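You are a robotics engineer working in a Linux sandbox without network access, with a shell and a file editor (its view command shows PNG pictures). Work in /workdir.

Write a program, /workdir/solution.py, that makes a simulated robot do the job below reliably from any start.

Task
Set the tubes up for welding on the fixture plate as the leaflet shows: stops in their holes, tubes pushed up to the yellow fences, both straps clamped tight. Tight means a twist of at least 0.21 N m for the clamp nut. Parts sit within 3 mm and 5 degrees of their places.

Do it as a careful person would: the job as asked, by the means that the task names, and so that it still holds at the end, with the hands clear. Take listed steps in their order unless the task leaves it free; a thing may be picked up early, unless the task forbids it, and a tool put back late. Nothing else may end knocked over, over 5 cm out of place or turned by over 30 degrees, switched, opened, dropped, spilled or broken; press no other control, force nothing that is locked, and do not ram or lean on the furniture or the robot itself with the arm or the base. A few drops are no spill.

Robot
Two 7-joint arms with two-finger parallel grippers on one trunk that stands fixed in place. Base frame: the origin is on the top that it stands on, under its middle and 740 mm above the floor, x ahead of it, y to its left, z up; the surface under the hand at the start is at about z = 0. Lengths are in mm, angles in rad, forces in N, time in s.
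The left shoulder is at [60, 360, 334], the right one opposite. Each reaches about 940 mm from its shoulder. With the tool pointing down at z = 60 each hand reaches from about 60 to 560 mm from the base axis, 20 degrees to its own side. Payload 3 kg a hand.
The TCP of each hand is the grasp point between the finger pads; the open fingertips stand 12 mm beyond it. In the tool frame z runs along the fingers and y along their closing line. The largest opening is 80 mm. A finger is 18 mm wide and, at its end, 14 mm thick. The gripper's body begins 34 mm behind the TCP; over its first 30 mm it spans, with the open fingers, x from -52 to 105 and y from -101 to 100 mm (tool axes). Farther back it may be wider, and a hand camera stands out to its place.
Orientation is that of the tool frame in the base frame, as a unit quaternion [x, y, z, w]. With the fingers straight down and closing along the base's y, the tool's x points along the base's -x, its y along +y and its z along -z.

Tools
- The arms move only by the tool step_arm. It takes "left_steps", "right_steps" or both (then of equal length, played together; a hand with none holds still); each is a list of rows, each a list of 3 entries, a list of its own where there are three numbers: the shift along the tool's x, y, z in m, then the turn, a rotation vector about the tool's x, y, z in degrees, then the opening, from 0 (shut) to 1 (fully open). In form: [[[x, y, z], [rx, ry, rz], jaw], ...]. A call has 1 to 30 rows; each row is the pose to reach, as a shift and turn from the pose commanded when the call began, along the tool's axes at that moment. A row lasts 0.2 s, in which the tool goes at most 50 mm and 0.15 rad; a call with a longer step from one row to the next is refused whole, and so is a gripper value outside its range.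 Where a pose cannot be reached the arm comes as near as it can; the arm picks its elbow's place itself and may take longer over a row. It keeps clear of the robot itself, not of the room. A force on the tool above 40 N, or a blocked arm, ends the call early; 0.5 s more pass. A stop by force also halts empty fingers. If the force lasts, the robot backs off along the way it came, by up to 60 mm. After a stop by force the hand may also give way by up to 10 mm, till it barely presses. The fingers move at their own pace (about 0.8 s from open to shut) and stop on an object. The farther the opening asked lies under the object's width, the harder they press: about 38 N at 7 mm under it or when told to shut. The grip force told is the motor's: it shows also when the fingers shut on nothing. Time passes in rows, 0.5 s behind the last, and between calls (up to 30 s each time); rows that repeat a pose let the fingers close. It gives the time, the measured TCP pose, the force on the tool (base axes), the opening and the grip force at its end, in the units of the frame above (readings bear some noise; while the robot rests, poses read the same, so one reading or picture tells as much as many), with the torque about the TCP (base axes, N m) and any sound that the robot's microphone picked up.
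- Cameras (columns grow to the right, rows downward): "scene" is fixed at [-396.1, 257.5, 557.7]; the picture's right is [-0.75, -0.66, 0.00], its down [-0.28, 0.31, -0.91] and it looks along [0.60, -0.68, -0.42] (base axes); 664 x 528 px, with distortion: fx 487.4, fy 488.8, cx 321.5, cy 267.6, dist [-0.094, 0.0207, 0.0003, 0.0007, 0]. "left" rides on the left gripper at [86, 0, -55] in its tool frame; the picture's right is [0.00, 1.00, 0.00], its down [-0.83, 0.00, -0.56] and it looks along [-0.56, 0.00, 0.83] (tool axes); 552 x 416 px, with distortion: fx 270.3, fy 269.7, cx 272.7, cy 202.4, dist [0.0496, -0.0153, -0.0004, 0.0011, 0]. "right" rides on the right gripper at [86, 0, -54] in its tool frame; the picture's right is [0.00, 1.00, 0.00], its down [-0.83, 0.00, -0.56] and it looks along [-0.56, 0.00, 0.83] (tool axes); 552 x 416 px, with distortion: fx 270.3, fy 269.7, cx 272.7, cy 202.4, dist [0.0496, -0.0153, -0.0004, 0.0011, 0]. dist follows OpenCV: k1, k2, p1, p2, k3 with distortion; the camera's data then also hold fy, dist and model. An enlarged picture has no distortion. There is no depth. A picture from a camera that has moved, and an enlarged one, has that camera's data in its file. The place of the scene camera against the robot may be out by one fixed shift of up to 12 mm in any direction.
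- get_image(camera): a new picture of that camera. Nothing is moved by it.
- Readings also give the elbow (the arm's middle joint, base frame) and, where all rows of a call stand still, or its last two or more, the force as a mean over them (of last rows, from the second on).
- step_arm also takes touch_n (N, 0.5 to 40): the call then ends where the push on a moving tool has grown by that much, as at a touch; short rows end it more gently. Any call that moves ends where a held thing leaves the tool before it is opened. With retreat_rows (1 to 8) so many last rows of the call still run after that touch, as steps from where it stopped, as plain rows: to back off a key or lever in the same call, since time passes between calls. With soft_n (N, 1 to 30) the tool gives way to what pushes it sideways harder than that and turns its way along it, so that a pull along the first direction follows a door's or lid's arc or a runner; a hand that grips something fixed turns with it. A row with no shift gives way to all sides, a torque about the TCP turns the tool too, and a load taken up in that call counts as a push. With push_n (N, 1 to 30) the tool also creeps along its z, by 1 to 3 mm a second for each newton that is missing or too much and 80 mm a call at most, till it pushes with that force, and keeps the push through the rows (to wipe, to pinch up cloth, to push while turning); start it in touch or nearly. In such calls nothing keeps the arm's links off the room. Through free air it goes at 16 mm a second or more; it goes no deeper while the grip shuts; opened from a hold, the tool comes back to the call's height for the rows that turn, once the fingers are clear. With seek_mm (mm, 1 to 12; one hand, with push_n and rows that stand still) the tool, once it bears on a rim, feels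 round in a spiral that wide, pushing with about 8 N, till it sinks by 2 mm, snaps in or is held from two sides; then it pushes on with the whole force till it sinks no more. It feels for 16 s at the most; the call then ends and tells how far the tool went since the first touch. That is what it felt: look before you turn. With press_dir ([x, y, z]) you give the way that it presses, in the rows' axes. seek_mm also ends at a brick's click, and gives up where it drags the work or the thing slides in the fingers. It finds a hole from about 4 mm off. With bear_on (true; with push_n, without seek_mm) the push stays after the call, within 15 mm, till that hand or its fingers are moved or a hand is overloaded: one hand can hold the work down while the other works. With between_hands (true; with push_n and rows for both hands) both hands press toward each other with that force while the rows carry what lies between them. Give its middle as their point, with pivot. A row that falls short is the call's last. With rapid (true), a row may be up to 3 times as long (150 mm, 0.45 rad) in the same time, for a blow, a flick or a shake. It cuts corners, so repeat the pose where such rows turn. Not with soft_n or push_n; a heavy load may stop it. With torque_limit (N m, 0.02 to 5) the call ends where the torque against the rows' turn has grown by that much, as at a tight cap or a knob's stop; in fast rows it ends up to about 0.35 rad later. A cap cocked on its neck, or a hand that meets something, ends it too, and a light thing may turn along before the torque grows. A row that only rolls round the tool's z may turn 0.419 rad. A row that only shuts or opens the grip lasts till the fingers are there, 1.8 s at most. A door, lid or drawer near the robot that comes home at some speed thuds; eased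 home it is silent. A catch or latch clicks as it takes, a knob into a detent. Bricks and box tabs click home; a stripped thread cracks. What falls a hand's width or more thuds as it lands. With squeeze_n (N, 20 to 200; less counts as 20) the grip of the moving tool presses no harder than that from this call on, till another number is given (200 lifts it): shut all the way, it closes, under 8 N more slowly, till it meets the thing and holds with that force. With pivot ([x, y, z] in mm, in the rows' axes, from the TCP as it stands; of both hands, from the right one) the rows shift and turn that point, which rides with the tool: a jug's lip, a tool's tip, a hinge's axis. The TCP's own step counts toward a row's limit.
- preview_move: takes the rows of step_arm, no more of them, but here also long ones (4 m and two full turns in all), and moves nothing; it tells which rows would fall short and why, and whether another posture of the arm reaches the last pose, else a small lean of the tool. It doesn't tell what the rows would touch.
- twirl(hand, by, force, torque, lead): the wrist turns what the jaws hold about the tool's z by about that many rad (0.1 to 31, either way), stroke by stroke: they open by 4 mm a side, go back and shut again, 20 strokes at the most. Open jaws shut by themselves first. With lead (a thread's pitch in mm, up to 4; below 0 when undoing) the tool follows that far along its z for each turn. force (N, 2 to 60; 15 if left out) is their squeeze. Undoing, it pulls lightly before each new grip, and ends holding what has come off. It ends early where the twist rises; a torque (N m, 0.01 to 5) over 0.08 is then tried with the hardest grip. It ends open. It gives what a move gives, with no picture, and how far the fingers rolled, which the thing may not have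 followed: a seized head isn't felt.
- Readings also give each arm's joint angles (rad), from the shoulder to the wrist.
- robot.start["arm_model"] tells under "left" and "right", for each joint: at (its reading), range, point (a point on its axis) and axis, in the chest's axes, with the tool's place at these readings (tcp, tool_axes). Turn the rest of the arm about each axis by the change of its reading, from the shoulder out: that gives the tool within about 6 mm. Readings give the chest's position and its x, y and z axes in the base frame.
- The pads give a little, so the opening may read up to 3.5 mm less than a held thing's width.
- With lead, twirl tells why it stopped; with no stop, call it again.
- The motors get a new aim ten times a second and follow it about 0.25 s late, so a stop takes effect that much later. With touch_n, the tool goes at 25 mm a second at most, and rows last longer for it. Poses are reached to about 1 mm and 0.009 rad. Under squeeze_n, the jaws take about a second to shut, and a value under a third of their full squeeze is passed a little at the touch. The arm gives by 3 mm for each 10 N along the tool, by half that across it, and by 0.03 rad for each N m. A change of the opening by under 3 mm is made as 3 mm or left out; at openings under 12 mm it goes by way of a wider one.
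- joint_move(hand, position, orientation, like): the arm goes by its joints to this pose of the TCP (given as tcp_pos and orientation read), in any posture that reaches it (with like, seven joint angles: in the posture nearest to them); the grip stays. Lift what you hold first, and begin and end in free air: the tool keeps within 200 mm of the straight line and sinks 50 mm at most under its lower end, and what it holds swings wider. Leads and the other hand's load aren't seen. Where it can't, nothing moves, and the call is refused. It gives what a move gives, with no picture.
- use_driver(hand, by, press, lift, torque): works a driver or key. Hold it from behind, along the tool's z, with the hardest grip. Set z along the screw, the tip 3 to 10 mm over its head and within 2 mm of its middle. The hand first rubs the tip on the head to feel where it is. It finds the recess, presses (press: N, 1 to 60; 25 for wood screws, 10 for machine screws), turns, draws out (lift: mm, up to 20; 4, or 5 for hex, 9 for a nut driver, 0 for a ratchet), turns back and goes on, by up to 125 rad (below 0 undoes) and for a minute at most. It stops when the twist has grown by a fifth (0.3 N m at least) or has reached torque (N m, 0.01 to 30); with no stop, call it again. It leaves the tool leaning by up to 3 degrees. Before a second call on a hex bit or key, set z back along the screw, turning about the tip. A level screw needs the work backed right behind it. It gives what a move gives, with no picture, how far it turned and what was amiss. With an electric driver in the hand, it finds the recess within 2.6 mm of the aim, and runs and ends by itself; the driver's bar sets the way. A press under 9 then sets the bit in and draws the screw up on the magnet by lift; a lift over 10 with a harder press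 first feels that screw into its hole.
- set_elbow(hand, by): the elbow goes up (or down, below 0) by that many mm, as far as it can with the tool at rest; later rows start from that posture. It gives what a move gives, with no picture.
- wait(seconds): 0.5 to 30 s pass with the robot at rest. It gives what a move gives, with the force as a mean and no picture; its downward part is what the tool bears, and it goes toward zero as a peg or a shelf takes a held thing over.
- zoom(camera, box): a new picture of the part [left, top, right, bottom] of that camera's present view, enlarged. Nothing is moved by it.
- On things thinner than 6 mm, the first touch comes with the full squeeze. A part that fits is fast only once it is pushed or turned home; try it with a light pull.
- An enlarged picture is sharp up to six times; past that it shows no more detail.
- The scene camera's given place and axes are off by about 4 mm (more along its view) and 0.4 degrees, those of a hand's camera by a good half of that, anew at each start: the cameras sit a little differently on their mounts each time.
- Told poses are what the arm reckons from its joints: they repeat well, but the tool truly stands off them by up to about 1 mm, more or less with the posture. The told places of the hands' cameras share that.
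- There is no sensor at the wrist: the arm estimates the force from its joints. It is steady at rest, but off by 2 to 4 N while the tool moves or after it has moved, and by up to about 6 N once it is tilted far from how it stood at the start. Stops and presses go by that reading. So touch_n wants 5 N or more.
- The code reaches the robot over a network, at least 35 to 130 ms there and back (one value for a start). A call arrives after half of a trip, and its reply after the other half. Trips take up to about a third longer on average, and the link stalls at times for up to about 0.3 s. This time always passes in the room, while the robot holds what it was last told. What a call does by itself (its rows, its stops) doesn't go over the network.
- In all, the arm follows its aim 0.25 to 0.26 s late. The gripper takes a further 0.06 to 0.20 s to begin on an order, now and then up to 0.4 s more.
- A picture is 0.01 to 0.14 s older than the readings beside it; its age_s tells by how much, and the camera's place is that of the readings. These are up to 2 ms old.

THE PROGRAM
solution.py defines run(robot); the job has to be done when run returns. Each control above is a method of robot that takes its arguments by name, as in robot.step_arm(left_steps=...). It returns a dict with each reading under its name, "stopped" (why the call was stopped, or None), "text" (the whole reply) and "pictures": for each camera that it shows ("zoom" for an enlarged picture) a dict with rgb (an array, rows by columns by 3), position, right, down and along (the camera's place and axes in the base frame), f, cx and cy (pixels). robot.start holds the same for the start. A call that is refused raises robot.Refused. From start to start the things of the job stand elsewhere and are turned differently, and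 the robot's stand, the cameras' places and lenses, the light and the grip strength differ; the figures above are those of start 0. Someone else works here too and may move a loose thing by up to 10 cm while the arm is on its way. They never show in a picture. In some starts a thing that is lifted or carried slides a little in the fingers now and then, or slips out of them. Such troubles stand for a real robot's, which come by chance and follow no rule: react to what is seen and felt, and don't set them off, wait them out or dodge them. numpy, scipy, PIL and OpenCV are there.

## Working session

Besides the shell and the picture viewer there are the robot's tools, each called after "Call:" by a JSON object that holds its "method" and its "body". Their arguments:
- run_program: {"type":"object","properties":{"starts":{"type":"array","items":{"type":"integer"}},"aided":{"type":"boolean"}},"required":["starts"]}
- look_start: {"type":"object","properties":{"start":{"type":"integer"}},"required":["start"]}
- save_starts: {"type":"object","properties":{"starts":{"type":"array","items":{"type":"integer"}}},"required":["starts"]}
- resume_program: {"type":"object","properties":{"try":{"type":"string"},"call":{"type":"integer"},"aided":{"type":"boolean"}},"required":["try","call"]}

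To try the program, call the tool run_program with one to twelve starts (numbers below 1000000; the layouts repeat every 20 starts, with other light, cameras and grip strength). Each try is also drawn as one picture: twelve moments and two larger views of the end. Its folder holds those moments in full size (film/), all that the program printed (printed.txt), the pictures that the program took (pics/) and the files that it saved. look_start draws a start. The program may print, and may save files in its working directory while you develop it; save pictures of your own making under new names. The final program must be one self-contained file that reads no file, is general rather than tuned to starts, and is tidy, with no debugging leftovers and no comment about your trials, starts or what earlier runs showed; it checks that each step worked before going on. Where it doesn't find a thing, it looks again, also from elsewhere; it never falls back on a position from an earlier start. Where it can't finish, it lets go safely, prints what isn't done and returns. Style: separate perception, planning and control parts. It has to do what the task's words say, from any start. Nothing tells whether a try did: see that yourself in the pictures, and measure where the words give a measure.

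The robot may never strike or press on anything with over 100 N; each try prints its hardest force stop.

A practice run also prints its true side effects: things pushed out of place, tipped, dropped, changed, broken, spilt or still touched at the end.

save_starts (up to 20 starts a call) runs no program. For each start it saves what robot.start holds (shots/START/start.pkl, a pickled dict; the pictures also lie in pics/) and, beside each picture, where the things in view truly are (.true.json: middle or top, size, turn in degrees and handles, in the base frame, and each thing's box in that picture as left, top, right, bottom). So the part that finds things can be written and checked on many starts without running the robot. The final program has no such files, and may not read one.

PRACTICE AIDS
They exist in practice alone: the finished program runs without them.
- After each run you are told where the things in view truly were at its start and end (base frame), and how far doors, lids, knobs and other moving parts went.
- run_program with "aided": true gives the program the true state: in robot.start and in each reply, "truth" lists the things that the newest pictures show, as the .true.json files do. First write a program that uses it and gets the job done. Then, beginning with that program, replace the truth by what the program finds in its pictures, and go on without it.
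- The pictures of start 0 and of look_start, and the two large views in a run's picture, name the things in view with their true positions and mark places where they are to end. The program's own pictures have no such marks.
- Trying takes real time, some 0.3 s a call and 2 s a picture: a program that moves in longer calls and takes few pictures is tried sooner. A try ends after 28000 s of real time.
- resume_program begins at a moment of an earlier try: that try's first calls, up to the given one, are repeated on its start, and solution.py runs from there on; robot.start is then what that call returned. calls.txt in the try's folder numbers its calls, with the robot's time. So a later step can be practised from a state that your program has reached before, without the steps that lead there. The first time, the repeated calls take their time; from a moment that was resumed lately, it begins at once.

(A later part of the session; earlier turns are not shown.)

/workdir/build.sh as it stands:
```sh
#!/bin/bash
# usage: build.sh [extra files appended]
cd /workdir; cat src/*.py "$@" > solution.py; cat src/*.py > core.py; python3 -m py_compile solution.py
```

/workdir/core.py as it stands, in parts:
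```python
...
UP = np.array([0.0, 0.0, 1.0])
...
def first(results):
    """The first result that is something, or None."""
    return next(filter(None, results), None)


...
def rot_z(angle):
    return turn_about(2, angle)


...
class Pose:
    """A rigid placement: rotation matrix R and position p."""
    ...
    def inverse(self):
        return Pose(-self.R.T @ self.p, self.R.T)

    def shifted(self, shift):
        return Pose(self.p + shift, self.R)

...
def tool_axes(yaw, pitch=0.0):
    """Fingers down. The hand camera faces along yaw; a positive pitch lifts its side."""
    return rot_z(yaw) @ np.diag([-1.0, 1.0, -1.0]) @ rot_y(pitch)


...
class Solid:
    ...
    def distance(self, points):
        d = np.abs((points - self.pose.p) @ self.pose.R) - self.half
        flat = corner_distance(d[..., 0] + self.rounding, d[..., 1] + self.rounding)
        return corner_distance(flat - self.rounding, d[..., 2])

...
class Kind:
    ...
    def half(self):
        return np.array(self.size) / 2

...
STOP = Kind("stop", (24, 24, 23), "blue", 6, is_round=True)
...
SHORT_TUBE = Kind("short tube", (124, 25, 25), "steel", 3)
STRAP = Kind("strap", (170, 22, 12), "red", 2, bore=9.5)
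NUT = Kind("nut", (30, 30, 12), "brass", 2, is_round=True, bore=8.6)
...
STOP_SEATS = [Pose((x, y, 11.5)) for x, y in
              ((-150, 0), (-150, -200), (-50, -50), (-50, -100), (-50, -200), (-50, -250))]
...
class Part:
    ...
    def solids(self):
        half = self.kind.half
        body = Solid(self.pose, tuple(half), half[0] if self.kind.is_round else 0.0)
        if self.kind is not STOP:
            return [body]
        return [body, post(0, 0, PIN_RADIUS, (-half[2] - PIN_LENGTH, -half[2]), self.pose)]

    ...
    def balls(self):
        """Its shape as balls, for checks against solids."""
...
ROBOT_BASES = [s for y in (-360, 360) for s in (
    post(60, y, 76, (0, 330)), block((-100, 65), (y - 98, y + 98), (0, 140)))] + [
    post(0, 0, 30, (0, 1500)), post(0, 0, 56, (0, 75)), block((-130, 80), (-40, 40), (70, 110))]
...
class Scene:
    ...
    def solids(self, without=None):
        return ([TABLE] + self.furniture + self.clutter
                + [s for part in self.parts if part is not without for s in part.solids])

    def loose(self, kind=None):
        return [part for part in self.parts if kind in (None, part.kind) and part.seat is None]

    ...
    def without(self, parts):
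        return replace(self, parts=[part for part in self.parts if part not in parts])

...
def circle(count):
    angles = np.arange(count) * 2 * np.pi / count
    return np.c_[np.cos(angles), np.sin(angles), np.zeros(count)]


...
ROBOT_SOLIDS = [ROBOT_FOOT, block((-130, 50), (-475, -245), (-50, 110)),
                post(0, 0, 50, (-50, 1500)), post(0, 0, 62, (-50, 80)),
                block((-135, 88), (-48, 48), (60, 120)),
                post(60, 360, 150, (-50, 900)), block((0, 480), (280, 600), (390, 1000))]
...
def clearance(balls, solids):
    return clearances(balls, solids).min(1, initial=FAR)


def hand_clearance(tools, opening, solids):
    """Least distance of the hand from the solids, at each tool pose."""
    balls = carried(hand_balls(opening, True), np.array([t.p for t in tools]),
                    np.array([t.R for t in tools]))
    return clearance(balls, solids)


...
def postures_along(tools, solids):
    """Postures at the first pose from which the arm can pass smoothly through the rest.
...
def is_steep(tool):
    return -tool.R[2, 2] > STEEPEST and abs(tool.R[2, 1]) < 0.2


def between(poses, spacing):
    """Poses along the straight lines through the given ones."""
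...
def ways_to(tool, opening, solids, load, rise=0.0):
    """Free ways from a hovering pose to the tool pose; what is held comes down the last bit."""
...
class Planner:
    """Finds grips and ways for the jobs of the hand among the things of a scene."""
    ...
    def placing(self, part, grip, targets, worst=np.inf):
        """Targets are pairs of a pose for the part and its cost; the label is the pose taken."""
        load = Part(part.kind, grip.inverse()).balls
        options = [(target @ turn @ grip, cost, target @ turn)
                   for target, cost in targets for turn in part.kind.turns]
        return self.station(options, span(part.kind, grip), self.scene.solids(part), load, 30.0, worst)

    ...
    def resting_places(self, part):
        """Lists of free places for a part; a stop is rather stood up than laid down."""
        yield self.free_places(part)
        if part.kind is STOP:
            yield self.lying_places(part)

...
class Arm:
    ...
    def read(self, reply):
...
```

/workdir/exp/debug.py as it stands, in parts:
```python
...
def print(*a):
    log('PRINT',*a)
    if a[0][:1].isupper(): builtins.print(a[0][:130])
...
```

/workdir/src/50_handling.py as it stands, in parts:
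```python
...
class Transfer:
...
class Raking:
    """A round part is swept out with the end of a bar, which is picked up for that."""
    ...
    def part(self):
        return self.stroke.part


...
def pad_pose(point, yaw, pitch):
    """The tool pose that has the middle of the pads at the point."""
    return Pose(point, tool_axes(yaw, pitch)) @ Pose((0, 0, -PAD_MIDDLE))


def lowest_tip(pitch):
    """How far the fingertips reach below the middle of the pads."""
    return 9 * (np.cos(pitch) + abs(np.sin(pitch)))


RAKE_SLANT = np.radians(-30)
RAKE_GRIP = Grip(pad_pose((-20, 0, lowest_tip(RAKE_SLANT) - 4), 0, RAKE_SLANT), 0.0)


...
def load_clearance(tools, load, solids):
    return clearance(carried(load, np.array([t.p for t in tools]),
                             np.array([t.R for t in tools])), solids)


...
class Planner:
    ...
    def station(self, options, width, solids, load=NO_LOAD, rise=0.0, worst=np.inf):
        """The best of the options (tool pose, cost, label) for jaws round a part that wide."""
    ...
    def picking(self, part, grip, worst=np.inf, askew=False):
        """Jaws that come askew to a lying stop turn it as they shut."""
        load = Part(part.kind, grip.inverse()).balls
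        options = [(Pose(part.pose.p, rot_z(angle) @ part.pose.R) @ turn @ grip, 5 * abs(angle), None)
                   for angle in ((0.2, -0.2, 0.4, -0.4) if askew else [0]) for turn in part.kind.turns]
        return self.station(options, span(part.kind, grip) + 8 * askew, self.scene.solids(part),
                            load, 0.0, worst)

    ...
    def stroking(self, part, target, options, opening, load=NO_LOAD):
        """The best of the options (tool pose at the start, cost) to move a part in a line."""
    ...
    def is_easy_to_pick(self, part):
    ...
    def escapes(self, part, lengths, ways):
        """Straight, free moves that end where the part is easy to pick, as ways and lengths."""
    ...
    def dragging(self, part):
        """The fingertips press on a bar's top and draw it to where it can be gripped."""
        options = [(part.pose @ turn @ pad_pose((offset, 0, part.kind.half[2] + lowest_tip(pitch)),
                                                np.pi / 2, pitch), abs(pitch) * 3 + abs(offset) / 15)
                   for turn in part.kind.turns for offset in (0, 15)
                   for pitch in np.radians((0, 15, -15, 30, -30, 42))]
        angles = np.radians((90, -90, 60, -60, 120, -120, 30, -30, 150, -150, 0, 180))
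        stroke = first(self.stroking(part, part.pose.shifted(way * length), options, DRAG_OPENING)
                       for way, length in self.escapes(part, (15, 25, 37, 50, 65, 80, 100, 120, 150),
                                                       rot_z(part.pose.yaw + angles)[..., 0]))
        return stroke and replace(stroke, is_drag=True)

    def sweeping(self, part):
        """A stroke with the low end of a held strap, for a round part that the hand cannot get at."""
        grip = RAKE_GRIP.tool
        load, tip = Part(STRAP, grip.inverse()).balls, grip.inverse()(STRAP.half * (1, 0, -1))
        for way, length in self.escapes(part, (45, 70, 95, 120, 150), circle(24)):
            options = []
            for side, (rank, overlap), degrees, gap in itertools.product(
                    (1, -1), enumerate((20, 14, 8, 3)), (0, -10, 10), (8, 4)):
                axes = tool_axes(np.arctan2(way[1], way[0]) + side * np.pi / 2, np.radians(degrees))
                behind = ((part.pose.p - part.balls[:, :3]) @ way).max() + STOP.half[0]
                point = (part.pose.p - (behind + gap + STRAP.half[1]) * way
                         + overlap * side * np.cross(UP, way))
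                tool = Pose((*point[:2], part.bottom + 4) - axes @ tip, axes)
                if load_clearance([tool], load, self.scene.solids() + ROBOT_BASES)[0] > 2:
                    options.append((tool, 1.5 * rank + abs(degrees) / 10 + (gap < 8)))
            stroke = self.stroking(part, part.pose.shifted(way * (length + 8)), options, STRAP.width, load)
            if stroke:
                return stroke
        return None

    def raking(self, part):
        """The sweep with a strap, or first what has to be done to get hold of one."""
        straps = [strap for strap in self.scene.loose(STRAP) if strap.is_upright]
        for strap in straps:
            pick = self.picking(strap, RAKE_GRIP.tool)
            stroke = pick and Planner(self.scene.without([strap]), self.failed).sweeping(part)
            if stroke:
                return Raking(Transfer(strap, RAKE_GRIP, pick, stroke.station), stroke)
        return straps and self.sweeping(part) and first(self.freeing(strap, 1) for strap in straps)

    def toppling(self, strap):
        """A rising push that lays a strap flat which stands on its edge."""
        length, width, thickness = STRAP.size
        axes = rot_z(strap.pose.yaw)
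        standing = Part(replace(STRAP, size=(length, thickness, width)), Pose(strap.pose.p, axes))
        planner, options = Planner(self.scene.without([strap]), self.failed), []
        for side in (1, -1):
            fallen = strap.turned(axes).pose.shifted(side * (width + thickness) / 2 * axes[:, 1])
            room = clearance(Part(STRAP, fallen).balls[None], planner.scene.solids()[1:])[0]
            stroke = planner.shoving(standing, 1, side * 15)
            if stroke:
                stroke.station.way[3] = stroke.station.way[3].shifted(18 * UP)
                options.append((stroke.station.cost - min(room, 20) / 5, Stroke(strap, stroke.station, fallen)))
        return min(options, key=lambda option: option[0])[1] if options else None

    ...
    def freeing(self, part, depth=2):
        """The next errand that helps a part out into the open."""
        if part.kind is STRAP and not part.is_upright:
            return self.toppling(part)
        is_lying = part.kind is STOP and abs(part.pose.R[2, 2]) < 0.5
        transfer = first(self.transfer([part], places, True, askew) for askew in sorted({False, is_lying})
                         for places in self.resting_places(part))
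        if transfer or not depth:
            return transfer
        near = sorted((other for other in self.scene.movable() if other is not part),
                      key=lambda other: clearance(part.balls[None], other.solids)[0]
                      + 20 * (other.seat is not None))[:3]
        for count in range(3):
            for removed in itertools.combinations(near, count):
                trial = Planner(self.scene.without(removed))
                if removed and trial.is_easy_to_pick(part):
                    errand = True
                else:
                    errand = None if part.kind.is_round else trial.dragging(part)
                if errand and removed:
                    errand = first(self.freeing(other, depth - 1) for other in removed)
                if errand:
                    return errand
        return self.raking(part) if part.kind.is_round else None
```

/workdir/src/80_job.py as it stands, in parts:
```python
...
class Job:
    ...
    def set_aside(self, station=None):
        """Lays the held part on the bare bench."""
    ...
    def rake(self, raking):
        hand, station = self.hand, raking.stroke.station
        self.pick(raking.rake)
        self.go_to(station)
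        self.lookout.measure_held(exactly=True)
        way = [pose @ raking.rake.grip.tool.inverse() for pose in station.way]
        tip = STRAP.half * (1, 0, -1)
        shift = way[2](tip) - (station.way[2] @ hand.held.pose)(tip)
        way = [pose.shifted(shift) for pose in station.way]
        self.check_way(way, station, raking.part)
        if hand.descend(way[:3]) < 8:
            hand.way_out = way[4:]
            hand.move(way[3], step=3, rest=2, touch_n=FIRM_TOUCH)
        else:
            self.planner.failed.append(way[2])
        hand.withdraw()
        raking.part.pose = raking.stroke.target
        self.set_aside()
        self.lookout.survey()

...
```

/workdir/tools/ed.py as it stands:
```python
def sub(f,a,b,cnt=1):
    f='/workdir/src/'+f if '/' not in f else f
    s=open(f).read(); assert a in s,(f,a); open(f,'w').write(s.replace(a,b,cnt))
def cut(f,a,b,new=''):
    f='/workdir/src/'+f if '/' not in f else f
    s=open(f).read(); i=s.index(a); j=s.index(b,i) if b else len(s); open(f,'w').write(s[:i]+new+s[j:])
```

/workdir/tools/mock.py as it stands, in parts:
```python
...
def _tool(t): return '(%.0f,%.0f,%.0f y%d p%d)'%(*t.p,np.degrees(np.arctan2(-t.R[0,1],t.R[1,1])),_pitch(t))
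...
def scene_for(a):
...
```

```bash
cd /workdir && export OMP_NUM_THREADS=1 && cat > /tmp/e1.py <<'EOF'
exec(open('tools/ed.py').read())
f='src/50_handling.py'
cut(f,"    def sweeping(self, part):","    def raking(self, part):",'''    def sweeping(self, part):
        """A stroke with the low end of a held strap, for a round part that the hand cannot get at."""
        grip = RAKE_GRIP.tool
        load, tip = Part(STRAP, grip.inverse()).balls, grip.inverse()(RAKE_TIP)
        ways = [way for way in circle(24) if way[0] > -0.1 or part.pose.p[0] > 300]
        for way, length in self.escapes(part, (45, 70, 95, 120, 150), ways):
            options = []
            for side, overlap, skew, degrees, gap in itertools.product(
                    (1, -1), (16, 20, 24, 12, 8, 4), (0, 12, -12), (0, -5, -10, 10), (8, 4)):
                face = rot_z(np.radians(skew)) @ way
                axes = tool_axes(np.arctan2(face[1], face[0]) + side * np.pi / 2, np.radians(degrees))
                behind = max(solid.reach(part.pose.p, -face) for solid in part.solids)
                point = (part.pose.p - (behind + gap + STRAP.half[1]) * face
                         + overlap * side * np.cross(UP, face))
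                tool = Pose((*point[:2], part.bottom + 4) - axes @ tip, axes)
                if load_clearance([tool], load, self.scene.solids() + ROBOT_BASES)[0] > 2:
                    options.append((tool, abs(overlap - 16) / 3 + abs(skew) / 12 + abs(degrees) / 10 + (gap < 8)))
            stroke = self.stroking(part, part.pose.shifted(way * (length + 8)), options, STRAP.width, load)
            if stroke:
                return stroke
        return None

''')
sub(f,"RAKE_SLANT = np.radians(-30)\n","RAKE_SLANT = np.radians(-30)\nRAKE_TIP = STRAP.half * (1, 0, -1)\n")
sub(f,"""                behind = max(solid.reach(part.pose.p, -face) for solid in part.solids)
""","""                behind = ((part.pose.p - part.balls[:, :3]) @ face).max() + part.kind.half[0]
""")
f='src/80_job.py'
sub(f,"""        way = [pose @ raking.rake.grip.tool.inverse() for pose in station.way]
        tip = STRAP.half * (1, 0, -1)
        shift = way[2](tip) - (station.way[2] @ hand.held.pose)(tip)
""","""        start = station.way[2]
        shift = (start @ RAKE_GRIP.tool.inverse())(RAKE_TIP) - (start @ hand.held.pose)(RAKE_TIP)
""")
EOF
python3 /tmp/e1.py && ./build.sh exp/debug.py && (python3 tools/mock.py 3 & python3 tools/mock.py 19; wait); python3 - <<'EOF'
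import sys; sys.path.insert(0,'/workdir/tools')
from mock import *
for L in ('3','19'):
    sc=scene_for(L)
    for p in sc.parts:
        if p.pose.p[0]<330: print(L,p,p.pose.R[:,2].round(2),round(np.degrees(p.pose.yaw)))
EOF
```

```text
3 FAIL 31s rake the stop at (81, -465) by [78.  0.  0.] (68,-555,64 y102 p-5) c8.5; st p-30>p-5 c9; aside:strap; Looking again: the strap cannot be set down in this grip.; Once more: the strap cannot be set down in this grip.; The job is not finished: the hand cannot get free.; The hand stays as it is: the strap cannot be set down in this grip.
19 FAIL 35s Looking again: no stop can be gripped.; The job is not finished: stuck.
3 the short tube at (158, -92) [0. 0. 1.] -14
3 the stop at (143, -596) [0. 0. 1.] 0
3 the stop at (99, -710) [0. 0. 1.] 0
3 the stop at (170, -652) [0. 0. 1.] 0
3 the stop at (169, -373) [0. 0. 1.] 0
3 the stop at (81, -465) [0. 0. 1.] 0
19 the long tube at (231, -180) [0. 0. 1.] -15
19 the short tube at (293, -270) [0. 0. 1.] 5
19 the stop at (270, -661) [0. 0. 1.] 0
19 the stop at (137, -619) [0. 0. 1.] 0
19 the stop at (210, -877) [0. 0. 1.] 0
19 the stop at (137, -435) [-1.  -0.1  0. ] -177
19 the stop at (137, -794) [0. 0. 1.] 0
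```

```bash
cd /workdir && export OMP_NUM_THREADS=1 && cat > /tmp/d1.py <<'EOF'
import sys; sys.path.insert(0,'/workdir/tools')
from mock import *; from mock import _tool
sc=scene_for('3'); pl=Planner(sc)
held=Part(STRAP,RAKE_GRIP.tool.inverse())
for places in pl.resting_places(held):
    print([(p.p,round(p.yaw,1),round(c,1)) for p,c in places])
    st=pl.placing(held,RAKE_GRIP.tool,places); print(st and _tool(st.tool))
    for p,c in places[:3]:
      for turn in STRAP.turns:
        t=p@turn@RAKE_GRIP.tool; sol=sc.solids()
        print(_tool(t),is_steep(t),hand_clearance([t],28.,sol),len(postures_along([t],sol)[0]),len(list(ways_to(t,28.,sol,held.balls,30.))))
sc=scene_for('19')
st=min(sc.loose(STOP),key=lambda p:np.hypot(*(p.pose.p[:2]-(62,-352))))
sc.parts=[p for p in sc.parts if p.kind is not STOP or p is st]
pl=Planner(sc)
grip=RAKE_GRIP.tool; load,tip=Part(STRAP,grip.inverse()).balls,grip.inverse()(RAKE_TIP)
way=np.array([0,-1.,0]); length=120; part=st; others=sc.solids(st)
for overlap,skew,degrees in itertools.product((4,0,-4),(0,12,-12),(-5,-10,-15)):
    face=rot_z(np.radians(skew))@way
    axes=tool_axes(np.arctan2(face[1],face[0])+(-np.pi/2),np.radians(degrees))
    behind=((part.pose.p-part.balls[:,:3])@face).max()+12
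    point=part.pose.p-(behind+4+11)*face+overlap*-np.cross(UP,face)
    tool=Pose((*point[:2],part.bottom+4)-axes@tip,axes); path=between([tool.shifted(55*UP),tool,tool.shifted(way*(length+8))],7)
    print(overlap,skew,degrees,_tool(tool),'load %.1f'%load_clearance(path,load,others+ROBOT_BASES).min(),'own %.1f'%load_clearance([tool],load,st.solids)[0],'hand %.1f'%hand_clearance(path,22.,others).min(),'robot %.1f'%hand_clearance(path,22.,ROBOT_SOLIDS).min(),len(postures_along(path[::4],others+ROBOT_SOLIDS)[0]))
EOF
python3 /tmp/d1.py
```

```text
[(array([236.,  24.,   6.]), 0.0, np.float64(0.0)), (array([260., -24.,   6.]), 1.6, np.float64(0.2)), (array([284.,  24.,   6.]), 0.0, np.float64(0.3)), (array([212., -24.,   6.]), 0.0, np.float64(0.4)), (array([332.,  24.,   6.]), 0.0, np.float64(0.4)), (array([332., -96.,   6.]), 0.0, np.float64(0.5))]
(354,24,17 y180 p-30)
(214,24,17 y0 p-30) True [2.] 63 0
(258,24,17 y180 p-30) True [0.3] 25 0
(260,-46,17 y90 p-30) True [-8.4] 62 0
(260,-2,17 y-90 p-30) True [-2.2] 18 0
(262,24,17 y0 p-30) True [0.3] 69 0
(306,24,17 y180 p-30) True [-3.] 22 0
4 0 -5 (223,-408,64 y-180 p-5) load 1.4 own 4.5 hand 31.6 robot 16.5 0
4 0 -10 (228,-408,56 y-180 p-10) load 2.3 own 4.6 hand 21.2 robot 25.8 16
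4 0 -15 (232,-408,48 y-180 p-15) load -0.3 own 4.9 hand 13.6 robot 34.7 2
4 12 -5 (215,-391,64 y-168 p-5) load -3.5 own 2.7 hand 31.6 robot 4.6 0
4 12 -10 (220,-390,56 y-168 p-10) load -2.8 own 2.9 hand 18.4 robot 13.2 20
4 12 -15 (224,-389,48 y-168 p-15) load -2.1 own 3.1 hand 5.1 robot 21.6 10
4 -12 -5 (227,-424,64 y167 p-5) load 4.0 own 4.8 hand 31.6 robot 27.7 3
4 -12 -10 (232,-425,56 y167 p-10) load 0.8 own 4.9 hand 21.0 robot 37.3 9
4 -12 -15 (236,-426,48 y167 p-15) load -0.8 own 5.1 hand 13.3 robot 46.5 0
0 0 -5 (227,-408,64 y-180 p-5) load 4.0 own 4.3 hand 31.6 robot 20.3 0
0 0 -10 (232,-408,56 y-180 p-10) load 4.0 own 4.5 hand 22.9 robot 29.6 14
0 0 -15 (236,-408,48 y-180 p-15) load -0.3 own 4.8 hand 14.0 robot 38.6 2
0 12 -5 (219,-390,64 y-168 p-5) load -0.6 own 3.3 hand 31.6 robot 8.1 0
0 12 -10 (224,-389,56 y-168 p-10) load 0.1 own 3.5 hand 18.6 robot 16.8 18
0 12 -15 (228,-388,48 y-168 p-15) load -0.3 own 3.7 hand 8.6 robot 25.3 8
0 -12 -5 (231,-425,64 y167 p-5) load 4.0 own 5.5 hand 31.6 robot 31.6 15
0 -12 -10 (236,-426,56 y167 p-10) load 0.6 own 5.9 hand 22.9 robot 41.2 9
0 -12 -15 (240,-426,48 y167 p-15) load -3.4 own 5.7 hand 14.0 robot 50.5 0
-4 0 -5 (231,-408,64 y-180 p-5) load 4.0 own 4.9 hand 31.6 robot 24.2 0
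-4 0 -10 (236,-408,56 y-180 p-10) load 0.6 own 4.9 hand 22.9 robot 33.5 9
-4 0 -15 (240,-408,48 y-180 p-15) load -1.2 own 4.9 hand 14.0 robot 42.4 0
-4 12 -5 (223,-389,64 y-168 p-5) load 2.3 own 3.9 hand 31.6 robot 11.7 0
-4 12 -10 (228,-388,56 y-168 p-10) load 3.1 own 4.1 hand 19.4 robot 20.4 18
-4 12 -15 (232,-388,48 y-168 p-15) load -0.3 own 4.3 hand 11.2 robot 29.0 8
-4 -12 -5 (235,-425,64 y167 p-5) load 4.0 own 6.4 hand 31.6 robot 35.6 15
-4 -12 -10 (240,-426,56 y167 p-10) load 0.6 own 6.6 hand 22.9 robot 45.2 8
-4 -12 -15 (244,-427,48 y167 p-15) load -3.4 own 6.5 hand 14.0 robot 54.4 0
```

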